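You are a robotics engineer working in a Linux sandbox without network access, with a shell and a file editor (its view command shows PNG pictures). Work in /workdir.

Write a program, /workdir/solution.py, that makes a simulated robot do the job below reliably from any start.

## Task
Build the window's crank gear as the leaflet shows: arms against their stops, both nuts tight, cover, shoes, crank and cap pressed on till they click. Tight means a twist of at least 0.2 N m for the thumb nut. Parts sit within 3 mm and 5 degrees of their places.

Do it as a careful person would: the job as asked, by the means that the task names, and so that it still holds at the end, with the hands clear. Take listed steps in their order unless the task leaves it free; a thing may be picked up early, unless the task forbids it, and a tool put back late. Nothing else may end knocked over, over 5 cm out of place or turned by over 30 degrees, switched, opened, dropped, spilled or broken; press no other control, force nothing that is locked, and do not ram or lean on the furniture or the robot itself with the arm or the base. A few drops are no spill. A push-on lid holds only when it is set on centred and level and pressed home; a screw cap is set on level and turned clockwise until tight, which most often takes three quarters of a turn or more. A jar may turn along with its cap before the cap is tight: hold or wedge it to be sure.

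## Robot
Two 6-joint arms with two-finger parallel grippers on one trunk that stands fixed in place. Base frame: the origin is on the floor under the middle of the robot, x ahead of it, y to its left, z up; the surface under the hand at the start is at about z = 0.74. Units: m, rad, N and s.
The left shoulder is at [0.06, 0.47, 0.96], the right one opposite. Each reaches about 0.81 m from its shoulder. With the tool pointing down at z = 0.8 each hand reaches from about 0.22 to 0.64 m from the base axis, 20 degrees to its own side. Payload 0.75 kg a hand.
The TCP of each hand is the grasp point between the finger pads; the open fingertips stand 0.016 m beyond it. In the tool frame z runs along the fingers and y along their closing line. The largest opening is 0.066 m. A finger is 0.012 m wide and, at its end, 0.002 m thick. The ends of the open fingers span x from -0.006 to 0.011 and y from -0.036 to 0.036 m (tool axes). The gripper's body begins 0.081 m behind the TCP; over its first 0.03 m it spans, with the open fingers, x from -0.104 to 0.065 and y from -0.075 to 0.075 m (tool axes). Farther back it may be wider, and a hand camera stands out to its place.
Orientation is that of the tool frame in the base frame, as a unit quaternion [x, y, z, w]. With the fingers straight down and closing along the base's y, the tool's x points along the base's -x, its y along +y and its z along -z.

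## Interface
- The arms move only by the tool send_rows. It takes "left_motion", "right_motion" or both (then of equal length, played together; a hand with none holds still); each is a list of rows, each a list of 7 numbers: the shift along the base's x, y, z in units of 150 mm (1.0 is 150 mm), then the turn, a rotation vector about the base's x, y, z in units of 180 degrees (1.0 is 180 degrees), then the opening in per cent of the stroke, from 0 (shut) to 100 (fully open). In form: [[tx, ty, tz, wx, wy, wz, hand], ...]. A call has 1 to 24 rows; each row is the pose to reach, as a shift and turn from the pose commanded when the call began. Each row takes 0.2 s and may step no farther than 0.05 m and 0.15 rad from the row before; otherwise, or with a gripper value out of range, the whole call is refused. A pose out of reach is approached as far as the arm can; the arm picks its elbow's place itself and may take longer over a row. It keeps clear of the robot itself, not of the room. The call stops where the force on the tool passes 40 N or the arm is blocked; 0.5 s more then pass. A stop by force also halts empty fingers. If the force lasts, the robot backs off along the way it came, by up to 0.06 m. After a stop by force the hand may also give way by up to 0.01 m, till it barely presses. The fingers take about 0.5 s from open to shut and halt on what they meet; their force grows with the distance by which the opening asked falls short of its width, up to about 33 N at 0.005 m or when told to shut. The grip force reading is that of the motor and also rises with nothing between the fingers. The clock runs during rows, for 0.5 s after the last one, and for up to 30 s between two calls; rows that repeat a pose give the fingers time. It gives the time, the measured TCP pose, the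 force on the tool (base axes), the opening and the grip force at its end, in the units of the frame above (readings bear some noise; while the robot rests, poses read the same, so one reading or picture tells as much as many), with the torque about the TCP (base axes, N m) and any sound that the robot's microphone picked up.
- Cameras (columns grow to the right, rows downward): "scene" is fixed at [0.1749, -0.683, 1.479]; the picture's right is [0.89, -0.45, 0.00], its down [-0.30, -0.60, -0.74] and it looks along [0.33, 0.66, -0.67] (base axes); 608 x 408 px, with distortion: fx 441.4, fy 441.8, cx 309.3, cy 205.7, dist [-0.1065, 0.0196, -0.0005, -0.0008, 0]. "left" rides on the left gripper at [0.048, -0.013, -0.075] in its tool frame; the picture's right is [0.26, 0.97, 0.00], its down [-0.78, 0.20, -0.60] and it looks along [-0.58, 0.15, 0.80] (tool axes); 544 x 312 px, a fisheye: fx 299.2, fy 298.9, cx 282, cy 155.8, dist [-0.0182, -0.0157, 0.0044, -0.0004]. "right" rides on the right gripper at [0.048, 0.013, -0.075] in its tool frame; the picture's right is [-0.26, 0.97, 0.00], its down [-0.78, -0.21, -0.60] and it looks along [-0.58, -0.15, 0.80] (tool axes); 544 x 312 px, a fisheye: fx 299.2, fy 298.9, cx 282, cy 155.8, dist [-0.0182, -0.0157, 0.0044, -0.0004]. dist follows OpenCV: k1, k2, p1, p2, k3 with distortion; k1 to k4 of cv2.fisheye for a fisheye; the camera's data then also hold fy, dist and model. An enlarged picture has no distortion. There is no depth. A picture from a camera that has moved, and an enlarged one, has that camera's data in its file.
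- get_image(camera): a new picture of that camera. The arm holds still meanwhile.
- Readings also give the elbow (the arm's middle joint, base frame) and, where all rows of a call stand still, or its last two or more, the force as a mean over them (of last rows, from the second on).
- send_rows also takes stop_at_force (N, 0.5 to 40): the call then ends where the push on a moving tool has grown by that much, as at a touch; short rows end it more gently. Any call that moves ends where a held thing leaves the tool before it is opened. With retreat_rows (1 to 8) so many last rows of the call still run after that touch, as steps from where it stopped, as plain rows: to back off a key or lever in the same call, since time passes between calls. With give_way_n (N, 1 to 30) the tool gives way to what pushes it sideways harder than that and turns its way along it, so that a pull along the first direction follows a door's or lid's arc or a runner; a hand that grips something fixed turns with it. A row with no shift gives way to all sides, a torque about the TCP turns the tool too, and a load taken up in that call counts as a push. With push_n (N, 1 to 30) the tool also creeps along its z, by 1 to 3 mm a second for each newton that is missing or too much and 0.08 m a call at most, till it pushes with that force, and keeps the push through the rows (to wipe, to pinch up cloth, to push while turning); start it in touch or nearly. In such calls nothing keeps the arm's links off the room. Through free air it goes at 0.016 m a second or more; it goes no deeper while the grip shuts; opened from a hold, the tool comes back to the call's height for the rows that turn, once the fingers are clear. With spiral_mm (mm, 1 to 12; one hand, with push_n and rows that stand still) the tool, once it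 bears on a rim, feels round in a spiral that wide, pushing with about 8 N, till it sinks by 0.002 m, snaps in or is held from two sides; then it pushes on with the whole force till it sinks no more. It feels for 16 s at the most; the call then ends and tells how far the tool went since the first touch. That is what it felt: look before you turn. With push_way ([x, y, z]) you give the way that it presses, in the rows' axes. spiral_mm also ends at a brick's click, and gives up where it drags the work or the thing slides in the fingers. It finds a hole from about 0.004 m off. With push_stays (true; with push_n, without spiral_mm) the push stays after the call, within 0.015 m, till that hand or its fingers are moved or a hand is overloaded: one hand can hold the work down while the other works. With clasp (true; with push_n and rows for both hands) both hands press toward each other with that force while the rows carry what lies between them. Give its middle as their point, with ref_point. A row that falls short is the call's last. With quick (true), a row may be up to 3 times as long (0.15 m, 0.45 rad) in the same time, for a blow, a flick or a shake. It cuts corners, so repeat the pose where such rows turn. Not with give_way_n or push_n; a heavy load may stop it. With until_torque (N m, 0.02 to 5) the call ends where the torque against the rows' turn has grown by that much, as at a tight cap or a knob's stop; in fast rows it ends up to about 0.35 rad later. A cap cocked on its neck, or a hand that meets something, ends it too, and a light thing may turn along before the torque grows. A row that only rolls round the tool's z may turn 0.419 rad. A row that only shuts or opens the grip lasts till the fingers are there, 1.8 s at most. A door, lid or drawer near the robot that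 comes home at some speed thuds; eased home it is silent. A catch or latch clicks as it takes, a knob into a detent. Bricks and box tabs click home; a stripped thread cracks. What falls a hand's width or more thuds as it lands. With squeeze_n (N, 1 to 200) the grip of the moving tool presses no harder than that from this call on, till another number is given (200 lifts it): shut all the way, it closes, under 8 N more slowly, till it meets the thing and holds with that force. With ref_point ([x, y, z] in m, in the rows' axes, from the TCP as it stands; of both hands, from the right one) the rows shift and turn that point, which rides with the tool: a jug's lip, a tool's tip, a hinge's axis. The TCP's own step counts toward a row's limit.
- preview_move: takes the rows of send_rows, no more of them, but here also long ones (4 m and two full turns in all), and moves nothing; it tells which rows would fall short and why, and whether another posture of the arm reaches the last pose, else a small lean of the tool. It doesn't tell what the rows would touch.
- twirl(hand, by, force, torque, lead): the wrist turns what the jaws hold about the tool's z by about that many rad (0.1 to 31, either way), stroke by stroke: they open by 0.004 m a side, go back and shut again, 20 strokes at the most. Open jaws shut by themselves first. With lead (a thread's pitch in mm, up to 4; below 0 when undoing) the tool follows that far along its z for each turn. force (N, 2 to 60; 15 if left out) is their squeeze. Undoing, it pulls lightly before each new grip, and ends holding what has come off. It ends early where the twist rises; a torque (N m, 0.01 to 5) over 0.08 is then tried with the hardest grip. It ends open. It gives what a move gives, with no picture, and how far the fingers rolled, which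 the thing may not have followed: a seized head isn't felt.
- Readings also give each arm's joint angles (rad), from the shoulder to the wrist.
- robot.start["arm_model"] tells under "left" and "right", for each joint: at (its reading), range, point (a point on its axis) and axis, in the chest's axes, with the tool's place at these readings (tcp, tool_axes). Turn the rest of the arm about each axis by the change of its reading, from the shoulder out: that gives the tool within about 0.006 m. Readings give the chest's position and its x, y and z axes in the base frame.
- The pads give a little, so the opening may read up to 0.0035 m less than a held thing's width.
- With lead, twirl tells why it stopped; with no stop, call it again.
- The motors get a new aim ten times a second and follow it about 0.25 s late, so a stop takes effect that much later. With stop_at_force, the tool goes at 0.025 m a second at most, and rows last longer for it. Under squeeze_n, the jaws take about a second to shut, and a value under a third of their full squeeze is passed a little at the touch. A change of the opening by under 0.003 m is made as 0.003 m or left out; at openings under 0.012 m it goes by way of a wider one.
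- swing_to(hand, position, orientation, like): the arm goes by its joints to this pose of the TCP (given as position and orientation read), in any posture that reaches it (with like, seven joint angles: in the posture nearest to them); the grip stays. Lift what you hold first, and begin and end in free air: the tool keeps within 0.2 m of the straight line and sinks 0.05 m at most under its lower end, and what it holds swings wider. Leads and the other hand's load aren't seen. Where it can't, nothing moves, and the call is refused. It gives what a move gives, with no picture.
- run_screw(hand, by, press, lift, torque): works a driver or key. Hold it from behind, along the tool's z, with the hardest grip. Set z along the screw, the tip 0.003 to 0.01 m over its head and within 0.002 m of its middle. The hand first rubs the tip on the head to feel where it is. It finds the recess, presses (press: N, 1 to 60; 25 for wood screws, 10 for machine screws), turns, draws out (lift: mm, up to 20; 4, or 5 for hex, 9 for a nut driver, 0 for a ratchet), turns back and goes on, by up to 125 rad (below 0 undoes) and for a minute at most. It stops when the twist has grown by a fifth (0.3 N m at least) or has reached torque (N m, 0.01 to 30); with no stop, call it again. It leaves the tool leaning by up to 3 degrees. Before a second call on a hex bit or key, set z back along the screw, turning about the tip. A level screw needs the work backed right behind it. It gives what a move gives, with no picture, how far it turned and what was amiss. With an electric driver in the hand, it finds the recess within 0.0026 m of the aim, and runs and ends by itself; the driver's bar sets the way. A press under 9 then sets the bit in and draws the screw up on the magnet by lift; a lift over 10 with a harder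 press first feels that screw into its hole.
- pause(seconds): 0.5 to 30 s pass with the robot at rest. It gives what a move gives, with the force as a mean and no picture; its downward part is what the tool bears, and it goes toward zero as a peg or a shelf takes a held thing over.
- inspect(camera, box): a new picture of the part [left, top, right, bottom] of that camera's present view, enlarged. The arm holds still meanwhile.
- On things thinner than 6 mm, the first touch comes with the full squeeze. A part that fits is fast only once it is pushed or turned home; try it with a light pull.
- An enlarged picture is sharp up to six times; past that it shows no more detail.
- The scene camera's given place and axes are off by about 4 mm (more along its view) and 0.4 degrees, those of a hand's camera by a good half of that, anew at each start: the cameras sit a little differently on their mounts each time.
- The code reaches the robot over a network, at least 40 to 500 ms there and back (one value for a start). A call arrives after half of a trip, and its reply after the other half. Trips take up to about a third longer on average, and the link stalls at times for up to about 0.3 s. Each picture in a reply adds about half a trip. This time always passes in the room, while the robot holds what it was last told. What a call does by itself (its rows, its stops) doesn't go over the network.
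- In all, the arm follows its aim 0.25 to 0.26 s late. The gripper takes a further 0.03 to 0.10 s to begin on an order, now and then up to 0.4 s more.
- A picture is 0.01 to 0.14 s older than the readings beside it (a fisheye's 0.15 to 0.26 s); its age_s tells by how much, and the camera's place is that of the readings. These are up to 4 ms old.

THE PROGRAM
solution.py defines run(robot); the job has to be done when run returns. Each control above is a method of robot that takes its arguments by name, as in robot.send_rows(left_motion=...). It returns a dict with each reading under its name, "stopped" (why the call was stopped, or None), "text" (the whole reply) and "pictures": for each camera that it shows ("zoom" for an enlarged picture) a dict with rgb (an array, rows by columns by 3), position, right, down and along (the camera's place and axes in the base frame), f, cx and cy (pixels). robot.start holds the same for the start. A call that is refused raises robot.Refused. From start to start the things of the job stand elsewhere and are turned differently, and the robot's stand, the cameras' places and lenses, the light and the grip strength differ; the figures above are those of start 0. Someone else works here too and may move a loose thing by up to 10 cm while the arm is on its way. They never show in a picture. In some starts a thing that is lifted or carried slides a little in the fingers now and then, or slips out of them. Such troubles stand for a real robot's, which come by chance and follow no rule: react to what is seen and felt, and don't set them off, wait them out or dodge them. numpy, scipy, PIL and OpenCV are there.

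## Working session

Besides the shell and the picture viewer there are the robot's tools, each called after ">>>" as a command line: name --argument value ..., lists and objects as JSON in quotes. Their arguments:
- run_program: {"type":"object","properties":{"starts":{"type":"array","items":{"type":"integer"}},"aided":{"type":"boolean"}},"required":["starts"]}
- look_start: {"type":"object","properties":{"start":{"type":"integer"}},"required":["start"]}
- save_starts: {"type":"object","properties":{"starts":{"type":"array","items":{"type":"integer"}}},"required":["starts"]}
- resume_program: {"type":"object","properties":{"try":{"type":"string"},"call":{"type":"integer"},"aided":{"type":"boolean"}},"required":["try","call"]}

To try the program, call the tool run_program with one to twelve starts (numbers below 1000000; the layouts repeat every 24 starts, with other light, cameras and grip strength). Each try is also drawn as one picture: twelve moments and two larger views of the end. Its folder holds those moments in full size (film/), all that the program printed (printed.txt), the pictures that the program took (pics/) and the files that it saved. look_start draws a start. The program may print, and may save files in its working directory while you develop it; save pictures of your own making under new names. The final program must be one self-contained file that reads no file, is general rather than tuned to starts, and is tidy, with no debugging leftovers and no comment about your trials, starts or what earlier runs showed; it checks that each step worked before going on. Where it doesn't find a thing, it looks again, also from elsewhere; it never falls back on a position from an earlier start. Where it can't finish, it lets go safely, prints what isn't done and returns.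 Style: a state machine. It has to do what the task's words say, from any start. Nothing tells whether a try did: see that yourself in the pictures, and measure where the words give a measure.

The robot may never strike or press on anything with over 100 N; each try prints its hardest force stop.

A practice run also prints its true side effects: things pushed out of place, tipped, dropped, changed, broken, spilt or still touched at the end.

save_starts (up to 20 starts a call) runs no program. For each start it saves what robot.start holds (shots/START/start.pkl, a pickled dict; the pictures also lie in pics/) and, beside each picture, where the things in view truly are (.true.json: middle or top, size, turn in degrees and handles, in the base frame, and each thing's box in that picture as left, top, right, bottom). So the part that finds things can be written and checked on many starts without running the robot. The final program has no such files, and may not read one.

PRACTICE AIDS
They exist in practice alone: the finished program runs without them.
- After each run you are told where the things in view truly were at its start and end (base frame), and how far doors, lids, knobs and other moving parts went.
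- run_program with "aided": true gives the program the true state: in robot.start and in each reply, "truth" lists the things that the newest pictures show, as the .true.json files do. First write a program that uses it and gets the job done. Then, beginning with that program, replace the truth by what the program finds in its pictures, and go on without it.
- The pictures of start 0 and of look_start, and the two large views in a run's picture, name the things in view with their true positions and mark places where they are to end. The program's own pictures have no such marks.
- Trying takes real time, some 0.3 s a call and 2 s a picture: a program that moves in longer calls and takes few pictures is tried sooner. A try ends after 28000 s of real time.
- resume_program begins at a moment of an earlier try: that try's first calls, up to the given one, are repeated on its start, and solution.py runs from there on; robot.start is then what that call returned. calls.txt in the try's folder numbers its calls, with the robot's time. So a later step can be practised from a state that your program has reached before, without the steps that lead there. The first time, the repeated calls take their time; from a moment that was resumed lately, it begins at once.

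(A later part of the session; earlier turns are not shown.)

```bash
cd /workdir; cat src/j_handling.py
```

```text
# ---------------------------------------------------------------- taking and placing

class Search:
    """Where a hole may be, along and across the tool's heading, after the tries that missed it."""

    def __init__(self):
        ticks = np.arange(-5, 5.1, 0.25) * MM
        self.spots = np.stack(np.meshgrid(ticks, ticks), -1).reshape(-1, 2)
        self.chances = (1 + norm(self.spots / [0.7 * MM, 0.4 * MM]) ** 2 / 4) ** -3

    def miss(self, track):
        track = np.vstack([np.linspace(a, b, 6) for a, b in zip(track, track[1:] + track[-1:])])
        self.chances *= 1 - 0.8 * np.exp(-(norm(self.spots[:, None] - track).min(1) / (0.55 * MM)) ** 4)

    def best(self):
        return self.spots[cv2.GaussianBlur(self.chances.reshape(41, 41), (0, 0), 3, sigmaY=2).argmax()]


class Handler(Cell):
    """Takes parts up and puts them down, by the eye in the hand.

    The part in the hand has a pose in the camera's frame: as it was grasped, and as it was last seen."""

    def __init__(self, robot):
        super().__init__(robot)
        self.part, self.grasp, self.grasped, self.seen, self.clarity = None, None, None, None, 0

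    @property
    def held(self):
        """The held part's pose in the tool's frame."""
        return self.busy.eye() @ self.seen

    def carried(self, q=None):
        return self.busy.tool(q) @ self.held

    def tool_for(self, pose):
        return pose @ inverse(self.held)

    def reach(self, part, move):
        """Brings the fingers to a part that lies where it was last seen. Gives the pose in which they find it."""
        def look():
            view = arm.picture()
            fit = locate([view], kind.shape, move.start, part.doubt(0.002, 0.02), self.others(part))
            note("take", view, [(kind, fit.pose)], score=fit.score, twist=fit.twist, swell=fit.swell)  # dev
            if fit.score < 0.4:
                self.phantoms.append(part)
                raise Setback(f"the {kind.name} is not under the hand")
            return fit.pose

        arm, grasp, kind = move.arm, move.grasp, part.kind
        self.engage(arm)
        tool, ground, hand = move.start @ grasp.pose, self.terrain(part).ground, np.vstack([grasp.points, arm.camera])
        clear = max(0, part.points[:, 2].max() - carry(tool, hand)[:, 2].min()) + 0.008
        for back in np.arange(0.035, 0.15, 0.01):
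            before = raised(tool, clear + 0.005) @ frame([0, 0, -back])
            points = carry(before, hand)
            if (points[:, 2] > ground(points) - 0.01).all():
                break
        arm.travel(arm.joints(before), grasp.opening)
        arm.travel(arm.joints(raised(look() @ grasp.pose, clear)), ground=lambda points: ground(points) - 0.01)
        pose, blocked = look(), 0
        for leeway in (1, 1, 1.2, 1.5, 2):
            miss = arm.land(raised(pose @ grasp.pose, grasp.dip))
            blocked += miss[2] > 5 * MM
            if blocked == 2:
                break
            if grasp.dip and abs(miss[:3] @ tool[:3, 1]) < 2 * MM:
                arm.glide(pose @ grasp.pose, stride=0.004)
            pose = look()
            miss = gap(arm.tool(), pose @ grasp.pose)[:3] @ rot_z(heading_of(tool))
            note("landed", miss=miss)  # dev
            if (np.abs(miss) < leeway * grasp.leeway).all():
                return pose
        raise Setback(f"the fingers do not get to the {kind.name}")

    def grab(self, part, move):
        """Closes the fingers on a part."""
        arm, grasp = move.arm, move.grasp
        pose = self.reach(part, move)
        self.upset.add(part.kind)
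        arm.grip(0)
        note("closed", width=arm.width, want=grasp.width)  # dev
        if not -4.5 * MM < arm.width - grasp.width < 1.5 * MM or arm.width < 1 * MM:
            raise Setback(f"the fingers missed the {part.kind.name}")
        tool = arm.tool()
        part.pose = frame(tool[:3, 1] * (inverse(grasp.pose) - inverse(tool) @ pose)[1, 3]) @ pose
        self.part, self.grasp, self.clarity = part, grasp, 0.7
        self.seen = self.grasped = inverse(tool @ arm.eye()) @ part.pose
        arm.load, arm.girth, arm.clicks = carry(self.held, part.kind.shape.sample), max(1 * MM, arm.width - 3 * MM), 0

    def take(self, part, move):
        self.grab(part, move)
        move.arm.glide(raised(move.arm.tool(), 0.02), stride=0.01)
        self.study(move.arm.picture())

    def study(self, view):
        """Finds how the part sits in the fingers: as it was grasped, or else as it has slid or pivoted since."""
        kind, tool = self.part.kind, self.busy.tool(view.q)
        guess, toe, axes = view.pose @ self.grasped, carry(tool, TOE), np.kron(np.eye(2), tool[:3, :3])
        tight = spreads(*[0.0005] * 3, 0.012, 0.012, 0.015 if kind.period_at(guess) else 1e-4)
        loose = axes @ spreads(0.003, 0.0005, 0.003, 0.03, 0.08, 0.03) @ axes.T
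        fit = locate([view], kind.shape, guess, tight, pivot=toe)
        tilts = [0] if fit.score > self.clarity - 0.1 else np.arange(-0.6, 0.7, 0.2)
        slid = max((locate([view], kind.shape, about(toe, tilt * tool[:3, 1]) @ guess, loose, pivot=toe) for tilt in tilts),
                   key=lambda f: f.score)
        note("study", view, [(kind, (slid if slid.score > fit.score + 0.08 else fit).pose)], score=fit.score, twist=fit.twist, lscore=slid.score, SLID=gap(slid.pose, guess) if slid.score > fit.score + 0.08 else None, width=self.busy.width)  # dev
        if slid.score > fit.score + 0.08:
            fit, self.grasped = slid, inverse(view.pose) @ slid.pose
        if fit.score < 0.35:
            raise Setback(f"the {kind.name} does not sit in the fingers as it should")
        self.seen, self.part.pose, self.clarity = inverse(view.pose) @ fit.pose, fit.pose, fit.score
        self.busy.load = carry(self.held, kind.shape.sample)

    def bearings(self, view=None):
        """Takes a picture at the jig, for the arm's errors and for the part in the hand."""
        arm = self.busy
        view = view or arm.picture()
        if self.part:
            self.part.pose = view.pose @ self.seen
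        fit = arm.sight(view, *self.jig.body, self.bodies())
        note("sight", view, [(JIG, self.jig.pose)], **(dict(score=fit.score, twist=fit.twist, count=fit.count) if fit else {}))  # dev
        if self.part:
            self.study(view)
        return view

    def entry(self, seat, views, before):
        """How far the way into a seat lies to its side, where the part goes onto a loose one."""
        under, point = seat.guide[0], np.array(seat.guide[1]) * MM
        guide, lever = under.part, under.kind is LEVER
        doubt = level_doubt(3e-4, 3e-4, *((0.003, 0.015) if lever else (0.02, 0.03)))
        foot = guide.pose[:3, 3] - UP * (0.05 if guide.kind is CRANK else 0)
        fit = locate(views, guide.kind.shape, guide.pose, doubt, self.others(guide), foot)
        aside = carry(fit.pose, point) - (self.jig.pose @ (seat if lever else under).pose)[:3, 3]
        note("guide", views[-1], [(guide.kind, fit.pose)], score=fit.score, twist=fit.twist, count=fit.count, aside=aside)  # dev
        return aside * [1, 1, 0] if fit.score > 0.4 else before

    def descend(self, goal, depth):
        """Lowers the held part along the upright through a pose until it is held up. Gives its height over the pose."""
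        arm, before = self.busy, np.inf
        for _ in range(30):
            planned, height = (self.carried(q)[2, 3] - goal[2, 3] for q in (arm.plan, arm.q))
            note("down", planned=planned, off=np.r_[(self.carried()[:3, 3] - goal[:3, 3]) @ rot_z(heading_of(arm.tool())), gap(self.carried(), goal)[3:]], force=arm.force)  # dev
            if height - planned > (3.5 * MM if before - height < 1.2 * MM else 7 * MM) or planned < depth + 0.3 * MM:
                return height
            before = height
            arm.glide(self.tool_for(raised(goal, max(planned - 3.5 * MM, depth))), stride=0.003)
        raise Setback(f"the {self.part.kind.name} cannot be lowered")

    def peck(self, goal, gate, search):
        """Sets the part on the rim just short of the likeliest spot and slides it across. True if it sinks in."""
        arm, turn = self.busy, rot_z(heading_of(self.tool_for(goal)))
        spot, track = search.best(), []
        arm.land(self.tool_for(frame(turn @ [spot[0] - 0.5 * MM, spot[1], gate + 1 * MM]) @ goal), 0.008)
        for ahead, below in np.array([(-0.5, 2.5), (0, 4.5), (1.5, 5), (3, 5), (4.5, 5)]) * MM:
            track.append((self.carried()[:3, 3] - goal[:3, 3]) @ turn)
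            arm.glide(self.tool_for(frame(turn @ [spot[0] + ahead, spot[1], gate - below]) @ goal), stride=0.002)
            place = (self.carried()[:3, 3] - goal[:3, 3]) @ turn
            note("peck", spot=spot, was=track[-1] - [0, 0, gate], now=place - [0, 0, gate], force=arm.force)  # dev
            if place[2] < gate - 2.2 * MM:
                return True
            if place[0] > spot[0] + 1.5 * MM:
                break
        search.miss([p[:2] for p in (*track, place)])
        return False

    def thread(self, seat, goal, gate, depth, views):
        """Brings the held part through one gate and on to a depth, feeling for the hole wherever it is held up."""
        arm, kind, search, aside = self.busy, seat.kind, Search(), np.zeros(3)
        for twist in 2 * (0, 0, 0.1, -0.1, 0):
            aim, guided = goal @ frame(axes=rot_z(twist * (kind is SPINDLE))), seat.guide and gate == seat.gates[0]
            if guided:
                arm.glide(self.tool_for(frame(aside + UP * (gate + 0.013)) @ aim), stride=0.01)
            views.append(self.bearings())
            aside = self.entry(seat, views, aside) if guided else np.zeros(3)
            if self.peck(frame(aside) @ aim, gate, search):
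                if not guided or kind is SHOE:
                    aim = frame([*self.carried()[:2, 3], aim[2, 3]], aim[:3, :3])
                height = self.descend(aim, depth)
                if height < max(depth + 4 * MM, seat.drop + 2.5 * MM, 10.5 * MM * (not seat.fast)):
                    return height
                if height < gate - 4 * MM:
                    search, gate = Search(), height
            views = []
        raise Setback(f"the {kind.name} does not go in")

    def insert(self, seat, goal):
        """Carries the held part to its seat and brings it down there. Gives the height at which it comes to rest."""
        arm = self.busy
        arm.travel(arm.joints(self.tool_for(raised(goal, seat.gates[0] + 0.026))), ground=self.terrain(self.part).ground)
        views = [self.bearings()]
        if not seat.guide:
            arm.glide(self.tool_for(raised(goal, seat.gates[0] + 0.013)), stride=0.015)
        for gate, depth in zip(seat.gates, [*(seat.gates[1:] + 0.011), seat.drop - 6 * MM]):
            height = self.thread(seat, goal, gate, depth, views)
        return height

    def drop_load(self):
        """Notes that the hand no longer holds the part."""
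        self.part.pose = self.carried()
        self.part, self.busy.load, self.busy.girth = None, np.empty((0, 3)), -np.inf

    def withdraw(self, part, opening):
        """Stops pushing, sets the fingers and lifts them clear of a part."""
        arm = self.busy
        arm.ease()
        clear = part.points[:, 2].max() - arm.lowest(arm.q) + 0.008
        arm.glide(raised(arm.tool(), max(clear, 0.008)), opening=opening, stride=0.01)

    def let_go(self):
        part = self.part
        self.drop_load()
        self.withdraw(part, self.grasp.release)

    def set_down(self, goal, rest):
        """Carries the held part to a free place and sets it down there, so that it comes to lie as at a rest."""
        arm, part = self.busy, self.part
        arm.travel(arm.joints(self.tool_for(raised(goal, 0.018))), ground=self.terrain(part).ground)
        self.study(arm.picture())
        arm.land(self.tool_for(raised(goal, 2 * MM)), 0.008)
        if self.descend(goal, -4 * MM) > 5 * MM:
            raise Setback(f"something lies where the {part.kind.name} was to be set down")
        self.let_go()
        part.pose = frame([*part.pose[:2, 3], rest[2, 3]], rest[:3, :3])

    def put_back(self, tool):
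        """Lowers the held part under a pose of the tool until it is held up, and lets it go whatever happens."""
        arm = self.busy
        with contextlib.suppress(Setback):
            arm.travel(arm.joints(raised(tool, 0.02)), ground=self.terrain(self.part).ground)
        with contextlib.suppress(Setback):
            self.descend(self.carried(arm.plan), TABLE - 0.006 - arm.lowest(arm.plan))
        self.let_go()


# ---------------------------------------------------------------- making fast

PITCH, THREAD = 1.25 * MM, 7.5 * MM      # a thumb nut starts so high over its seat
SNUG, TIGHT = 0.15, 0.3                  # N m beyond the arm's own friction


class Fitter(Handler):
    """Checks, presses, screws and aligns the parts that are on the jig."""

    def examine(self, part, doubt, pivot, near=False):
        """Where a part on the jig is within a doubt, seen from where the hand is or else from a new viewpoint; or None."""
        for swing in (None, 0, 0.6, -0.6)[not near:]:
            view = self.busy.picture() if swing is None else self.view_of(part.middle, 0.2, 0.2, swing)
            if view:
                fit = locate([self.bearings(view)], *part.body, doubt, self.others(part), pivot)
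                misfit = colour_misfit([view], Part(part.kind, fit.pose))
                note("check", view, [(part.kind, fit.pose)], score=fit.score, twist=fit.twist, misfit=misfit)  # dev
                if fit.score > 0.45 and not 4 < misfit < np.inf:
                    return fit.pose
        return None

    def swing_of(self, seat, pose):
        """The pivot of a toothed arm, its shoe or the crank, and the turn about it that is missing at this pose."""
        here = inverse(self.jig.pose) @ pose
        if seat.kind is CRANK:
            return (self.jig.pose @ seat.pose)[:3, 3], wrap(yaw_of(seat.pose) - yaw_of(here))
        lever = seat if seat.kind is LEVER else seat.guide[0]
        end = carry(here, [ARM_PIN * MM * (seat is lever), 0, 0])
        return (self.jig.pose @ lever.pose)[:3, 3], np.sign(end[0]) * (STOPPED - end[1] / MM) / ARM_PIN

    def swing(self, seat):
        """Turns the crank in the hand the way it should point, or a toothed arm till it bears on its stop."""
        arm = self.busy
        arm.ease()
        pivot, turn = self.swing_of(seat, self.carried())
        if seat.kind is not CRANK:
            turn -= np.sign(seat.pose[0, 3]) * np.radians(1.3)
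        arm.glide(about(pivot, turn * UP) @ arm.tool(), stride=0.001)
        note("swing", turn=float(turn), left=float(self.swing_of(seat, self.carried())[1]))  # dev

    def snap(self, goal):
        """Presses the held part home where it stands."""
        self.busy.press(self.tool_for(frame(self.carried()[:3, 3], goal[:3, :3])), (8, 11, 14, 16))

    def snap_centred(self, goal):
        """Presses home a held part that has play and clicks only in the middle, setting it there anew for each try."""
        arm, aim = self.busy, raised(goal, 1 * MM)
        for leeway in (1 * MM, 0, 0, 0):
            for _ in range(4):
                if arm.clicks or norm(gap(self.carried(), aim) * [1, 1, 0.3, 0, 0, 0.05]) < leeway:
                    break
                arm.land(self.tool_for(aim), 0.004)
                note("centre", off=gap(self.carried(), goal))  # dev
                leeway = max(leeway + 0.2 * MM, 1 * MM)
            arm.press(self.tool_for(frame([*aim[:2, 3], self.carried()[2, 3]], aim[:3, :3])), (8, 11, 14, 17, 20))
            if arm.clicks:
                break
            aside = np.clip(-0.5 * gap(self.carried(), goal)[:2], -0.7 * MM, 0.7 * MM)
            aim = frame([*aside, 1 * MM]) @ goal
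            self.study(arm.picture())

    def press_home(self, part, move):
        """Presses on a part with the fingertips. True if it clicks."""
        arm = move.arm
        pose = self.reach(part, move)
        arm.clicks = 0
        arm.press(pose @ move.grasp.pose, (5, 10, 15, 19, 23, 27, 31, 35))
        arm.glide(raised(arm.tool(), 0.02), stride=0.01)
        return arm.clicks > 0

    def strokes(self, nut, counts):
        """The move and the falling headings with which a nut is best turned, in strokes of about so many tenths of a rad."""
        terrain, headings, found = self.terrain(nut), -np.arange(-np.pi, np.pi, 0.1), []
        poses = np.array([frame(nut.pose[:3, 3], rot_z(heading)) for heading in headings])
        for grasp in nudges_of(NUT):
            for arm, prices in zip(self.arms, tool_prices(self.arms, poses @ grasp.pose, grasp, terrain, 0.01)):
                for count in counts:
                    runs = np.lib.stride_tricks.sliding_window_view(prices, count)
                    totals = runs.mean(1) + 0.3 * runs.max(1) + (80 + 70 * lean_of(grasp.pose) ** 2) / count
                    first = totals.argmin()
                    move = Move(arm, grasp, poses[first], None, totals[first] + (arm is not self.busy))
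                    found.append((move, headings[first:first + count]))
        move, headings = min(found, key=lambda entry: entry[0].price)
        note("range", side=move.arm.side, lo=float(headings[-1]), hi=float(headings[0]), lean=float(np.degrees(lean_of(move.grasp.pose))), price=float(move.price))  # dev
        if move.price > NEVER / 4:
            raise Setback("the fingers have no room to turn the thumb nut")
        return move, headings

    def turn(self, nut, grasp, first, last, opening):
        """Sets the fingers and takes them round a nut from one heading to another.

        Gives the twist that the arm then feels, or None where the stroke was cut short."""
        arm, place = self.busy, nut.pose[:3, 3]
        headings = np.linspace(first, last, 2 + int(abs(first - last) / 0.05))
        went = arm.follow([arm.joints(frame(place, rot_z(heading)) @ grasp.pose) for heading in headings], opening)
        twist = arm.torque[2] + np.cross(arm.tool()[:3, 3] - place, arm.force)[2]
        note("turn", to=float(last), off=gap(arm.tool(), arm.tool(arm.plan))[[0, 1, 2, 5]], twist=float(twist), tq=float(arm.torque[2]), f=arm.force, width=arm.width)  # dev
        if opening == 0 and abs(arm.width - grasp.width) > 4.5 * MM:
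            raise Setback("the fingers lost the thumb nut")
        if opening > 0 and not went:
            raise Setback("the open fingers do not get round the thumb nut")
        return twist if went else None

    def turn_back(self, nut, grasp, last, first):
        """Opens the fingers and takes them back round a nut for a new stroke."""
        self.turn(nut, grasp, last, first, grasp.release)
        start = frame(nut.pose[:3, 3], rot_z(first)) @ grasp.pose
        if norm(gap(self.busy.tool(), start)[:3]) > 2.5 * MM:
            self.busy.land(start, 0.004)

    def gauge(self, nut, goal):
        """How high a nut stands over its seat, as a new picture shows it."""
        view = self.bearings()
        fit = locate([view], *nut.body, level_doubt(3e-4, 0.002, 0.005, 1e-4), self.others(nut))
        note("height", view, [(nut.kind, fit.pose)], score=fit.score, twist=fit.twist, height=fit.pose[2, 3] - goal[2, 3])  # dev
        if fit.score < 0.4:
            raise Setback("the thumb nut is not between the fingers")
        nut.pose = raised(goal, fit.pose[2, 3] - goal[2, 3])
        return fit.pose[2, 3] - goal[2, 3]

    def run_down(self, nut, goal):
        """Turns a nut down its thread in long strokes until it nearly bears."""
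        move, headings = self.strokes(nut, (28, 24, 20, 16, 12, 8))
        self.reach(nut, move)
        height = self.gauge(nut, goal)
        for _ in range(12):
            before = height
            for _ in range(3):
                span = min(headings[0] - headings[-1], WHOLE * (height - 0.4 * MM) / PITCH)
                if span > 0.3:
                    self.turn(nut, move.grasp, headings[0], headings[0] - span, 0)
                    height -= PITCH * span / WHOLE
                    nut.pose = raised(goal, height)
                    self.turn_back(nut, move.grasp, headings[0] - span, headings[0])
            expected, height = before - height, self.gauge(nut, goal)
            if height < 0.7 * MM:
                return self.withdraw(nut, move.grasp.release)
            if before - height < 0.3 * expected - 0.2 * MM:
                break
        raise Setback("the thumb nut does not go down its thread")

    def tighten(self, nut, goal):
        """Turns a nut in short steps until it is tight, or is snug and the fingers slide round it again and again."""
        move, headings = self.strokes(nut, (13,))
        marks, grasp = headings[::3], move.grasp
        self.reach(nut, move)
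        self.gauge(nut, goal)
        friction = [self.turn(nut, grasp, a, b, grasp.release) for a, b in zip(marks, marks[1:])]
        last, peaks_felt = marks[-1], []
        for _ in range(12):
            self.turn_back(nut, grasp, last, marks[0])
            twists = [0]
            for first, last, idle in zip(marks, marks[1:], friction):
                twist = self.turn(nut, grasp, first, last, 0)
                twists.append(0 if twist is None else twist - idle)
                if twist is None or twists[-1] > TIGHT or twists[-2] > SNUG:
                    break
            note("tighten", twists=[round(float(t), 2) for t in twists[1:]])  # dev
            peaks_felt.append(max(twists))
            if peaks_felt[-1] > TIGHT or sum(peak > SNUG for peak in peaks_felt) == 4:
                self.busy.ease()
                self.busy.grip(grasp.release)
                if self.gauge(nut, goal) > 0.7 * MM:
                    break
                return self.withdraw(nut, grasp.release)
        raise Setback("the thumb nut does not get tight")
```

```bash
cd /workdir; cat src/k_job.py
```

```text
# ---------------------------------------------------------------- the job

SWEEP = [(x, y, 0) for x in (-0.27, -0.09, 0.09, 0.27) for y in (-0.17, 0, 0.13)]
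SIDES = [(0, 0), (-0.2, 0.7), (-0.2, -0.7)]         # lean and swing of the hand for looking at a place
PATIENCE = 8                            # setbacks that one seat may cost


class Job(Fitter):
    """The state machine: each state does one thing and returns the next.

    Leads are places to look at for missing parts, and finds are what may be such parts.
    Suspects are seats whose parts may have been turned, and tolls make a grasp dearer each time it fails."""

    def __init__(self, robot):
        super().__init__(robot)
        self.seats, self.seat, self.chosen, self.move, self.shunned = leaflet(), None, None, None, []
        self.finds, self.leads, self.surveyed, self.suspects, self.askew = [], [], False, [], set()
        self.tolls, self.setbacks, self.nudges = collections.Counter(), collections.Counter(), collections.Counter()

    def run(self):
        state = self.begin
        while state:
            checkpoint(self, state)  # dev
            try:
                state = state()
            except Setback as trouble:
                print(trouble)
                note("SETBACK", text=str(trouble))  # dev
                self.setbacks[self.seat] += 1
                state = self.recover if self.setbacks[self.seat] < PATIENCE + 4 else self.report

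    def holds(self, grasps, pose, *without):
        return Holds(self.arms, grasps, pose, self.terrain(*without))

    def seat_holds(self, seat, *without):
        """The holds for fitting a part, where an awkward posture weighs more than elsewhere."""
        pose, headroom = raised(self.jig.pose @ seat.pose, seat.drop), max(0.04, seat.gates[0] + 0.015)
        holds = Holds(self.arms, grasps_of(seat.kind), pose, self.terrain(*without), headroom)
        holds.prices = 1.5 * holds.prices + [0 if grasp.firm else NEVER for grasp in holds.grasps]
        return holds

    def tolls_on(self, grasps):
        return np.array([[self.tolls[arm, grasp] + 0.7 * (arm is not self.busy) for grasp in grasps] for arm in self.arms])

    def best_hold(self, grasps, part):
        """The best way to get at a part without moving it."""
        holds = self.holds(grasps, part.pose, part)
        self.move = holds.to(holds, self.tolls_on(grasps))
        if self.move.price > NEVER:
            raise Setback(f"the fingers have no room at the {part.kind.name}")
        return self.move

    def plan_carry(self, part, *shunned):
        """Plans the next carry of a part: toward its seat, or else just away from some places. False if there is none."""
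        seat = self.seat if part.kind is self.seat.kind else next(s for s in self.seats if s.kind is part.kind and not s.part)
        start = self.holds(grasps_of(part.kind), part.pose, part)
        tolls, self.chosen, self.shunned = self.tolls_on(start.grasps), part, shunned
        self.move, price = route(part, start, self.seat_holds(seat, part), self.terrain(part), tolls, shunned)
        return price < NEVER / 2

    def in_the_way(self, part):
        """The loose parts that make it hard to get at this one."""
        def price(*without):
            return self.holds(grasps_of(part.kind), part.pose, part, *without).prices.min()

        near, dear = [p for p in self.parts if p is not part and not p.seat and norm(p.points - part.middle).min() < 0.15], price()
        return [p for p in near if dear > 2 * DETOUR and price(p) < dear - DETOUR * (4 if p.kind is SPINDLE else 1.5)]

    def shut_in(self):
        """The loose parts that will be hard to get at once the parts before them have been fitted."""
        found = []
        for part in self.parts:
            if part.seat or part.kind is self.seat.kind or carry(inverse(self.jig.pose), part.middle)[1] < -0.12:
                continue
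            before = list(itertools.takewhile(lambda seat: seat.kind is not part.kind, self.seats))
            later = [p for p in self.parts if p is not part and all(seat.kind is not p.kind for seat in before)]
            then = Terrain(self.jig, self.board, later + [Part(seat.kind, self.jig.pose @ seat.pose) for seat in before])
            prices = [Holds(self.arms, grasps_of(part.kind), part.pose, terrain).prices.min()
                      for terrain in (self.terrain(part), then)]
            if prices[1] > prices[0] + DETOUR:
                found.append(part)
        return found

    def forget(self, part):
        """Takes a part off the list, to be looked for anew."""
        if part.seat:
            part.seat.part = None
        self.parts.remove(part)
        place = np.r_[part.middle[:2], TABLE + 0.01]
        self.finds, self.leads, self.surveyed = [], [(place, *side) for side in SIDES], False

    def settle(self):
        """Takes the chosen part to be on its seat, until that has been checked."""
        part, seat = self.chosen, self.seat
        part.seat, seat.part, seat.presses = seat, part, 0
        seat.fast |= part.kind in SNAPS and self.busy.clicks > 0
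        part.pose = raised(self.move.goal, THREAD * (part.kind is NUT) - seat.drop)

    # ------------------------------------------------------------ states

    def begin(self):
        for arm in self.arms:
            arm.wake()
            arm.park()
        return self.survey

    def survey(self):
        """Looks over the whole bench from the scene camera."""
        self.rest()
        plan = self.overview()
        if not self.jig:
            self.find_jig(plan)
            self.find_board()
        side = SIDES[int(self.setbacks[self.seat]) % len(SIDES)]
        self.finds, self.surveyed = self.find_parts(plan)[:5], True
        self.leads = [(place, *side) for place in carry(self.jig.pose, SWEEP)]
        note("survey", n=len(self.parts))  # dev
        return self.choose

    def search(self):
        """Follows a lead with a hand's camera."""
        place, lean, swing = self.leads.pop(0)
        view = self.view_of(place, 0.25, lean, swing)
        self.finds = self.scan(view, place) if view else []
        return self.choose

    def verify(self):
        """Looks at the likeliest find from another side, and round about it if it proves false."""
        find = self.finds.pop(0)
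        view = self.view_on(find)
        if view and self.spot(find, view) and self.may_lie(find):
            self.parts.append(find)
        else:
            self.phantoms.append(find)
            self.finds += self.scan(view, find.middle) if view else []
        self.finds = self.credible(self.finds, 0.4)[:4]
        return self.choose

    def choose(self):
        """Decides what comes next."""
        self.chosen = self.move = None
        if self.setbacks[self.seat] >= PATIENCE:
            return self.finish
        if not self.jig or self.missing() and (self.finds or self.leads or not self.surveyed):
            return self.verify if self.finds else self.search if self.leads else self.survey
        unchecked = [seat for seat in self.seats if seat.part and not seat.done]
        if unchecked:
            self.seat = unchecked[0]
            return self.check
        if self.suspects:
            return self.align
        return self.pick if any(not seat.done for seat in self.seats) else self.finish

    def pick(self):
        """Picks the next seat, the harder of a pair first, and the part to be moved for it."""
        def price(part, seat):
            start, goal = starts[part], goals[seat]
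            on_jig = part.points[:, 2].min() > TABLE + 0.005
            return min(start.to(goal).price, start.prices.min() + goal.prices.min() + DETOUR) - 100 * on_jig

        self.seat = next(seat for seat in self.seats if not seat.done)
        kind = self.seat.kind
        if self.setbacks[self.seat] < 3 and any(self.plan_carry(part, part.middle) for part in self.shut_in()):
            return self.look
        starts = {p: self.holds(grasps_of(kind), p.pose, p) for p in self.parts if p.kind is kind and not p.seat}
        if not starts:
            self.surveyed = False
            self.upset.add(kind)
            raise Setback(f"no {kind.name} is to be seen")
        goals = {seat: self.seat_holds(seat, *starts) for seat in self.seats if seat.kind is kind and not seat.done}
        seats = sorted(goals, key=lambda seat: -goals[seat].prices.min())
        parts = min(itertools.permutations(starts), key=lambda order: price(order[0], seats[0]) / 5 + sum(map(price, order, seats)))
        self.seat = seats[0]
        for part in parts:
            if any(self.plan_carry(other, part.middle) for other in self.in_the_way(part)) or self.plan_carry(part):
                return self.look
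        self.chosen, self.move = parts[0], None
        raise Setback(f"there is no way to take the {kind.name} to its place")

    def look(self):
        """Looks at the chosen part from near by, and plans its carry anew."""
        part = self.chosen
        self.engage(self.move.arm)
        view = self.view_on(part)
        if view and not self.spot(part, view):
            self.phantoms.append(part)
            raise Setback(f"the {part.kind.name} is not where it was")
        gone = self.review(view, part.middle, part) if view else []
        for other in gone:
            self.forget(other)
        self.setbacks[self.seat] += 0.4 * len(gone)
        if gone or not self.plan_carry(part, *self.shunned):
            return self.choose
        note("=====", kind=part.kind.name, moves=[(self.move.arm.side, round(float(self.move.price), 1))] + [('mat', 0)] * (self.move.rest is not None), lean=float(np.degrees(lean_of(self.move.start @ self.move.grasp.pose))))  # dev
        return self.fetch

    def fetch(self):
        self.take(self.chosen, self.move)
        return self.fit if self.move.rest is None else self.hand_on

    def hand_on(self):
        """Sets the part down on the mat, to be taken anew."""
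        self.set_down(self.move.goal, self.move.rest)
        self.setbacks[self.seat] += 0.4
        return self.choose

    def fit(self):
        """Puts the held part on its seat. One that snaps on is pressed while it is still in the fingers."""
        seat, arm = self.seat, self.busy
        goal = raised(self.move.goal, -seat.drop)
        if self.insert(seat, goal) < 3 * MM and seat.kind is NUT:
            raise Setback("the thumb nut missed its thread")
        self.settle()
        if seat.kind in SNAPS:
            (self.snap_centred if seat.kind is COVER else self.snap)(goal)
        if seat.kind is LEVER or seat.kind is SHOE and arm.clicks:
            self.swing(seat)
        self.let_go()
        self.settle()
        return self.check

    def check(self):
        """Looks whether the part sits where it should, and whether it still has to be made fast."""
        seat, part, kind = self.seat, self.seat.part, self.seat.kind
        self.chosen, self.move, goal = part, None, self.jig.pose @ seat.pose
        doubt = level_doubt(0.0004, 0.002, 0.015, 0.04 if kind.period else 1e-4)
        doubt[:3, :3] += (0.002 * (kind is SHOE)) ** 2 * np.outer(goal[:3, 1], goal[:3, 1])
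        near = self.busy and norm(self.busy.tool()[:3, 3] - part.middle) < 0.09
        pose = self.examine(part, doubt, part.pose[:3, 3] - UP * (0.05 if kind in (CRANK, CAP) else 0), near)
        locked = seat.fast and kind in (NUT, *SNAPS)
        if pose is None and not locked:
            self.forget(part)
            raise Setback(f"the {kind.name} is not on its seat")
        pose = goal if pose is None else pose
        height = pose[2, 3] - goal[2, 3]
        if not seat.fast and kind is not COVER and seat.presses < 2:
            part.pose = raised(goal, height) if kind is NUT else pose
            return self.screw if kind is NUT else self.press
        if not seat.fast or height > 2.2 * MM and not locked:
            print(f"the {kind.name} is not home and has to be set on again")
            part.pose, part.seat, seat.part = pose, None, None
            self.setbacks[seat] += 1
            return self.choose
        part.pose = frame([*(pose if kind is SHOE else goal)[:2, 3], goal[2, 3]], rot_z(yaw_of(pose)))
        seat.done = True
        if kind in (CRANK, CAP):
            self.suspects = [s for sort in (CRANK, SHOE) for s in self.seats if s.kind is sort]
        return self.choose

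    def screw(self):
        nut, goal = self.seat.part, self.jig.pose @ self.seat.pose
        if nut.pose[2, 3] > goal[2, 3] + 0.7 * MM:
            self.run_down(nut, goal)
        self.tighten(nut, goal)
        self.seat.fast = True
        return self.check

    def press(self):
        seat = self.seat
        seat.presses += 1
        seat.fast = self.press_home(seat.part, self.best_hold(presses_of(seat.kind), seat.part))
        if not seat.fast:
            raise Setback(f"the {seat.kind.name} does not click")
        seat.part.pose = frame([*seat.part.pose[:2, 3], (self.jig.pose @ seat.pose)[2, 3]], seat.part.pose[:3, :3])
        return self.check

    def align(self):
        """Sees to it that the crank points as shown, or that a toothed arm is against its stop."""
        self.seat = seat = self.suspects[0]
        self.chosen = part = seat.part
        pivot, _ = self.swing_of(seat, part.pose)
        pose = self.examine(part, level_doubt(6e-4, 6e-4, 0.01, 0.06 if part.kind is CRANK else 0.03), pivot)
        part.pose = part.pose if pose is None else pose
        note("align", kind=part.kind.name, turn=float(self.swing_of(seat, part.pose)[1]), seen=pose is not None)  # dev
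        if pose is not None and abs(self.swing_of(seat, pose)[1]) < (0.035 if part.kind is CRANK else 0.012):
            self.askew.discard(self.suspects.pop(0))
        elif pose is None or self.nudges[seat] >= 4:
            self.askew.add(self.suspects.pop(0))
        else:
            self.nudges[seat] += 1
            self.grab(part, self.best_hold(nudges_of(part.kind), part))
            self.swing(seat)
            self.let_go()
        return self.choose

    def recover(self):
        """Frees the hand, and gives up what is no longer known."""
        arm, move, part, seat = self.busy, self.move, self.chosen, self.seat
        if self.part and not part.seat:
            if seat.kind in (LEVER, SPINDLE, SHOE) and self.setbacks[seat] > 1:
                self.suspects = [s for s in self.seats if s.kind is LEVER and s.done
                                 and not any(t.part and t.guide and t.guide[0] is s for t in self.seats)]
            if arm.width >= arm.girth:
                self.put_back(move.start @ move.grasp.pose)
            elif move.rest is None and norm((self.carried() - move.goal)[:2, 3]) < 0.012:
                self.drop_load()
                self.settle()
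        if self.part:
            self.drop_load()
            if part.seat and not part.seat.done:
                self.settle()
        if move:
            self.tolls[move.arm, move.grasp] += 2
        if part in self.parts and not part.seat:
            self.forget(part)
            if move and move.rest is not None:
                self.leads.insert(1, (move.rest[:3, 3], *SIDES[0]))
        if arm:
            arm.ease()
            arm.glide(raised(arm.tool(), 0.01), opening=min(STROKE, arm.width + 0.008), stride=0.01)
        return self.choose

    def finish(self):
        self.rest()
        return self.report

    def report(self):
        undone = [seat.kind.name for seat in self.seats if not seat.done or seat in self.askew]
        print("Not done: " + ", ".join(undone) if undone else "The crank gear is built.")


def run(robot):
    return devrun(Rec(robot))  # dev
    Job(robot).run()
```

```bash
cd /workdir; cat src/f_arm.py
```

```text
# ---------------------------------------------------------------- the arms

UPPER_ARM, FOREARM, HAND = np.array([0.05955, 0, 0.3]), 0.3, 0.2
LOWEST = np.array([-1.5, -1.2, 0.38, -1.9, 0.3, -2.9])
HIGHEST = np.array([1.5, 1.21, 2.55, 1.9, 2.12, 2.9])
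OVERRUN = np.array([0.05, 0.02, 0.05, 0.05, 0.05, 0.05])
DOWN = np.diag([-1.0, 1, -1])
STROKE = 0.066
TOE = np.array([6, 0, 15]) * MM         # where the line through the pads' contacts leaves the fingertips
SAG = np.array([0, -27, -10, 0, -6, 0]) * 1e-3          # rad by which a joint rests off its aim at full reach
SLACK = np.array([5, 13.5, 7.5, 3, 3, 3]) * 1e-3        # rad by which a moving joint trails its aim
STIFFNESS = np.array([43, 265, 227, 10, 37, 10])        # N m per rad
CRUISE = TABLE + 0.115
BODY_FRONT, BODY_TOP = 0.187, 0.94


def chain(q):
    """The tool's frame as seen from the shoulder, with the joints' axes and a point on each."""
    upper = rot_z(q[0]) @ rot_y(q[1])
    fore = upper @ rot_y(q[2])
    rolled = fore @ rot_z(q[3])
    tool = rolled @ rot_y(q[4]) @ rot_z(q[5])
    elbow = upper @ UPPER_ARM
    wrist = elbow + FOREARM * fore[:, 2]
    axes = np.array([UP, upper[:, 1], upper[:, 1], fore[:, 2], rolled[:, 1], tool[:, 2]])
    return frame(wrist + HAND * tool[:, 2], tool), axes, np.array([0 * UP, 0 * UP, elbow, wrist, wrist, wrist])


def jacobian(q, point=None):
    tool, axes, points = chain(q)
    return np.r_[np.cross(axes, (tool[:3, 3] if point is None else point) - points).T, axes.T]


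def unchain(T):
    """The joint angles for tool frames seen from the shoulder; the arm is stretched where they are too far."""
    x, y, z = np.moveaxis(T[..., :3, 3] - HAND * T[..., :3, 2], -1, 0)
    upper, crook = norm(UPPER_ARM), np.arctan2(UPPER_ARM[0], UPPER_ARM[2])
    bend = np.arccos(np.clip((x * x + y * y + z * z - upper ** 2 - FOREARM ** 2) / (2 * upper * FOREARM), -1, 1))
    waist = np.arctan2(y, x)
    pitch = np.arctan2(np.hypot(x, y), z) - np.arctan2(FOREARM * np.sin(bend), upper + FOREARM * np.cos(bend)) + bend
    M = Rotation.from_euler("ZY", np.stack([waist, pitch], -1).reshape(-1, 2)).as_matrix()
    M = np.swapaxes(M, 1, 2).reshape(T[..., :3, :3].shape) @ T[..., :3, :3]
    return np.stack([waist, pitch - bend - crook, bend + crook, np.arctan2(M[..., 1, 2], M[..., 0, 2]),
                     np.arccos(np.clip(M[..., 2, 2], -1, 1)), np.arctan2(M[..., 2, 1], -M[..., 2, 0])], -1)


def weight_on(q):
    """The arm's own weight on each joint, as a share of that at full reach."""
    tool, axes, points = chain(q)
    arms = [(1.0, 0.6 * points[2], 2), (0.75, (points[2] + points[3]) / 2, 3), (0.85, points[3] + 0.07 * tool[:3, 2], 5)]
    torque = sum(mass * (np.cross(place - points, -UP) * axes).sum(1) * (np.arange(6) < n) for mass, place, n in arms)
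    return torque / [1, 1.04, 0.4, 0.06, 0.06, 1]


def usable(q, beyond=0):
    return ((q >= LOWEST - 2.5 * beyond) & (q <= HIGHEST + beyond)).all(-1)


def heading_of(tool):
    return np.arctan2(-tool[0, 1], tool[1, 1])


def near_body(points):
    return ((points[..., 0] < BODY_FRONT) & (points[..., 2] < BODY_TOP)).any(-1)


def attitude(heading, lean):
    """Tool axes that close level and across the heading, with the fingers leaning along it."""
    return rot_z(heading) @ rot_y(-lean) @ DOWN


class Setback(Exception):
    """A step did not go as planned."""


class Arm:
    """One arm with its readings, its aim, and what the pictures have shown of its errors."""

    # joint offsets, bending under the arm's weight, the shoulder's place and the camera's place on the hand
    ERRORS = np.r_[0.015, 0.018, 0.018, 0.05, 0.04, 0.05, 0.008, 0.008, 0.008,
                   [0.006] * 3, [0.007] * 3, [0.003] * 3, [0.004] * 3]
    DRIFT = np.r_[[0.0006] * 3, [0.0016] * 3, [0] * 3, [0.0003] * 3, [0] * 9]

    def __init__(self, robot, side):
        self.robot, self.side, self.outward = robot, side, 1 if side == "left" else -1
        self.signs = np.array([-1, 1, 1, -1, 1, -1]) if side == "left" else np.ones(6)
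        start = robot.start
        self.shoulder = frame(np.round(np.add(start["chest position"], start["arm_model"][side]["point"][1]), 3))
        self.errors, self.doubt = np.zeros(len(self.ERRORS)), spreads(*self.ERRORS)
        self.aim, self.plan, self.lead, self.bias = None, None, np.zeros(6), np.zeros(6)
        self.opening, self.clicks = STROKE, 0
        self.camera, self.load, self.girth = camera_points(self.outward), np.empty((0, 3)), -np.inf
        self.read(start)
        self.mount = inverse(self.shoulder @ chain(self.q)[0]) @ View(start["pictures"][side]).pose

    def call(self, control, **arguments):
        """Uses one of the robot's controls, and listens for a click meanwhile."""
        try:
            reply = getattr(self.robot, control)(**arguments)
        except self.robot.Refused as refusal:
            raise Setback(f"the {self.side} arm refuses: {refusal}") from refusal
        self.clicks += any(line.startswith("heard") and ("snap" in line or "click" in line)
                           for line in reply.get("text", "").splitlines())
        return reply

    def read(self, reply):
        """Takes the joint angles from a reply, made finer by the tool's place."""
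        def own(name):
            return np.array(reply[f"{self.side}_{name}"], float)

        q = np.delete(own("joint angles"), 2) * self.signs
        rest = own("position") - (self.shoulder @ chain(q)[0])[:3, 3]
        J = jacobian(q)[:3]
        self.q = q + J.T @ np.linalg.solve(J @ J.T + 0.01 * np.eye(3), rest)
        self.width, self.force, self.torque = own("gripper_width"), own("contact_force"), own("wrist_torque")

    def bends(self, q, errors):
        bends = errors[:6].copy()
        bends[[1, 2, 4]] += errors[6:9] * weight_on(q)[[1, 2, 4]]
        return bends

    def tool(self, q=None, errors=None):
        """Where the tool truly is at these joint readings."""
        q, errors = self.q if q is None else q, self.errors if errors is None else errors
        return nudged(self.shoulder, errors[9:15]) @ chain(q + self.bends(q, errors))[0]

    def eye(self, errors=None):
        """The hand camera's frame in the tool's."""
        return nudged(self.mount, (self.errors if errors is None else errors)[15:])

    def joints(self, tool):
        """The joint readings at which the tool truly has this pose (or these poses)."""
        q = unchain(inverse(nudged(self.shoulder, self.errors[9:15])) @ tool)
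        return q - (self.bends(q - self.errors[:6], self.errors) if q.ndim == 1 else self.errors[:6])

    def sight(self, view, shape, pose=None, others=()):
        """Learns the arm's errors from where a known shape shows: at a pose in the room, or else on the hand."""
        def seen(errors):
            anchor = self.tool(view.q) if pose is None else self.tool(view.q, errors)
            return gap(view.pose @ inverse(anchor @ self.eye(errors)) @ frame(pivot), frame(pivot))

        view.pose = self.tool(view.q) @ self.eye()
        pivot = view.pose[:3, 3]
        J = np.array([seen(self.errors + 1e-6 * e) for e in np.eye(len(self.errors))]).T / 1e-6
        doubt = self.doubt if pose is None else self.doubt + spreads(*self.DRIFT)
        prior = J @ doubt @ J.T + (spreads(*[4e-4] * 6) if pose is None else spreads(*[1e-5] * 6))
        fit = locate([view], shape, self.tool(view.q) if pose is None else pose, prior, others, pivot)
        if fit.score > 0.55 and fit.count > (25 if pose is None else 90):
            gain = doubt @ J.T @ np.linalg.inv(prior)
            self.errors = self.errors + gain @ fit.twist
            self.doubt = doubt + gain @ (fit.doubt - prior) @ gain.T
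            view.pose = self.tool(view.q) @ self.eye()
            return fit
        return None

    def picture(self):
        view = View(self.call("get_image", camera=self.side)["pictures"][self.side])
        self.q = view.q = unchain(inverse(self.shoulder) @ view.pose @ inverse(self.mount))
        view.pose = self.tool() @ self.eye()
        view.blockers = [(finger_shape(self.width), inverse(self.eye()))]
        return view

    def wake(self):
        """Gives the arm an aim that is known."""
        aim = self.q + SAG * weight_on(self.q)
        tool = self.shoulder @ chain(aim)[0]
        self.aim, self.plan, self.lead, self.bias = aim, self.q, np.zeros(6), np.zeros(6)
        self.read(self.call("swing_to", hand=self.side, position=tool[:3, 3].tolist(),
                            orientation=Rotation.from_matrix(tool[:3, :3]).as_quat().tolist(),
                            like=np.insert(aim * self.signs, 2, 0).tolist()))

    def send(self, aims, opening=None):
        """Sets the fingers and then plays joint aims as rows. False where a stop ended them early."""
        if opening not in (None, self.opening):
            self.opening, aims = float(opening), [self.aim, *aims]
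        for first in range(0, len(aims), 24):
            before, batch = chain(self.aim)[0], aims[first:first + 24]
            rows = [[*(gap(chain(aim)[0], before) / np.repeat([0.15, np.pi], 3)).tolist(), 100 * (self.opening / STROKE)]
                    for aim in batch]
            reply = self.call("send_rows", **{f"{self.side}_motion": rows})
            self.read(reply)
            self.aim = np.array(batch[-1])
            stopped = reply["stopped"] or "out of reach" in reply["text"]
            if stopped:
                self.wake()
            if self.width < self.girth:
                raise Setback(f"what the {self.side} hand held has slipped out")
            if stopped:
                return False
        return True

    def follow(self, path, opening=None, stride=0.044, push=np.zeros(6)):
        """Goes through joint readings; each joint's aim leads by its sag, by its friction and by a wrench to exert."""
        aims = [self.aim, self.aim]
        for q in path:
            self.lead, self.plan = np.clip(self.lead + 10 * (q - self.plan), -SLACK, SLACK), q
            aims.append(q + SAG * weight_on(q) + self.lead + self.bias)
        if push.any():
            aims[-1] = aims[-1] + jacobian(self.plan, carry(chain(self.plan)[0], TOE)).T @ push / STIFFNESS
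        if not self.send(paced(aims, stride), opening):
            return False
        if np.abs(self.q - self.plan).max() > 0.25:
            self.wake()
            return False
        return True

    def grip(self, opening):
        return self.send([self.aim], opening)

    def line(self, start, goal):
        """Joint readings along the straight way between two poses of the tool, as far as it can be gone."""
        twist = gap(goal, start)
        count = 1 + int(max(norm(twist[:3]) / 0.003, norm(twist[3:]) / 0.03))
        path = (self.joints(nudged(start, twist * k / count)) for k in range(1, count + 1))
        return list(itertools.takewhile(lambda q: usable(q, OVERRUN), path))

    def glide(self, goal, **options):
        return self.follow(self.line(self.tool(self.plan), goal), **options)

    def extent(self, q):
        """Points on the hand and its load."""
        return carry(self.tool(q), np.vstack([hand_points(STROKE), self.camera, self.load]))

    def lowest(self, q):
        return self.extent(q)[:, 2].min()

    def travel(self, goal, opening=None, ground=None):
        """Goes straight up, over the ground's heights or else over everything, and straight down to these joint readings."""
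        path = np.linspace(self.plan, goal, 2 + int(np.abs(goal - self.plan).max() / 0.04))
        tools = np.array([self.tool(q) for q in path])
        lifts = np.array([((ground(X) if ground else CRUISE) - X[:, 2]).max() for X in map(self.extent, path)])
        fixed = [0, -1] if ground else slice(None)
        lifts[fixed] = np.maximum(lifts[fixed], 0)
        along = np.r_[0, np.cumsum(norm(np.diff(tools[:, :2, 3], axis=0)))]
        heights = (tools[:, 2, 3] + lifts - np.abs(along[:, None] - along)).max(1)
        heights = np.minimum(np.maximum.accumulate(heights), np.maximum.accumulate(heights[::-1])[::-1])
        above = [raised(tool, height - tool[2, 3]) for tool, height in zip(tools, heights)]
        up, on = self.line(tools[0], above[0]), [*map(self.joints, above), *self.line(tools[-1], above[-1])[::-1], goal]
        legs = [(up, None), (on, opening)] if len(up) > 1 and opening not in (None, self.opening) else [(up + on, opening)]
        self.bias = np.zeros(6)
        for way, width in legs:
            if not self.follow(np.clip(way, LOWEST - 0.1, HIGHEST + OVERRUN), width, 0.03 if ground else 0.044):
                raise Setback(f"the {self.side} arm was stopped on its way")

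    def park(self):
        self.travel(np.array([1.4 * self.outward, -0.3, 1.95, 0, 1.3, 0]))

    def funnel(self, goal):
        """The way down to a pose, by height, on which every joint keeps turning one way and so lands evenly."""
        end = self.joints(goal)
        rates = (self.joints(raised(goal, 0.005)) - end) / 0.005
        rates += np.array([0, 0.5, -1, 0, 0.5, 0]) * max(0, rates[2] + 1.5)
        least = np.array([0.25, 0, 0, 0.7, 0.7, 0.7])
        choices = np.where(np.abs(rates) < least, least * list(itertools.product((1, -1), repeat=6)), rates)
        rates = choices[norm((choices - rates) @ jacobian(end).T * [1, 1, 0.3, 0.03, 0.03, 0.03]).argmin()]
        return lambda height: end + rates * height

    def land(self, goal, top=0.012):
        """Comes down the funnel to a pose, making up on the way for what the joints fall short."""
        way = self.funnel(goal)
        self.glide(self.tool(way(top + 0.004)), stride=0.012)
        for height, gain in ((0.6 * top, 0.6), (0.25 * top, 0.4), (0, 0)):
            self.follow(np.linspace(self.plan, way(height), 6)[1:], stride=0.004)
            self.bias += gain * np.clip(self.plan - self.q, -0.012, 0.012)
        return gap(self.tool(), goal)

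    def ease(self):
        """Stops pushing, wherever the arm has got to."""
        self.plan, self.lead, self.bias = self.q, np.zeros(6), np.zeros(6)
        self.follow([self.q])

    def press(self, tool, forces):
        """Pushes straight down under a pose of the tool, with one force after another, until something clicks."""
        aside, self.bias = np.zeros(3), np.zeros(6)
        for force in forces:
            if self.clicks:
                break
            miss = gap(tool, self.tool())[:3]
            aside = np.clip(aside + 0.5 * miss * [1, 1, 0], -0.004, 0.004)
            self.plan = self.joints(frame(aside - miss * UP) @ tool)
            went = self.follow([self.plan], stride=0.003, push=np.r_[-force * UP, 0, 0, 0])
            note("press", want=force, off=gap(self.tool(), tool), force=self.force, clicks=self.clicks)  # dev
            if not went or norm(gap(tool, self.tool())[:3] * [1, 1, 0.5]) > 0.006:
                break
        self.ease()


def paced(aims, stride):
    """Rows along the joint aims that start and end gently and are at most a stride long."""
    corners = np.array(aims)
    dense = np.vstack([np.linspace(a, b, 2 + int(np.abs(b - a).max() / 0.1))[:-1] for a, b in zip(corners, corners[1:])]
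                      + [corners[-1]])
    tools = [chain(q)[0] for q in dense]
    steps = np.array([gap(b, a) for a, b in zip(tools, tools[1:])])
    cost = np.max([norm(steps[:, :3]) / stride, norm(steps[:, 3:]) / min(0.14, 12 * stride),
                   np.abs(np.diff(dense, axis=0)).max(1) / 0.2], 0)
    along = np.r_[0, np.cumsum(cost + 1e-9)]
    speeds = np.r_[0.5, np.ones(int(np.ceil(max(0, along[-1] - 1.3)))), 0.6, 0.2]
    marks = np.r_[np.cumsum(speeds) / speeds.sum(), 1] * along[-1]
    return np.stack([np.interp(marks, along, dense[:, j]) for j in range(6)], 1)
```

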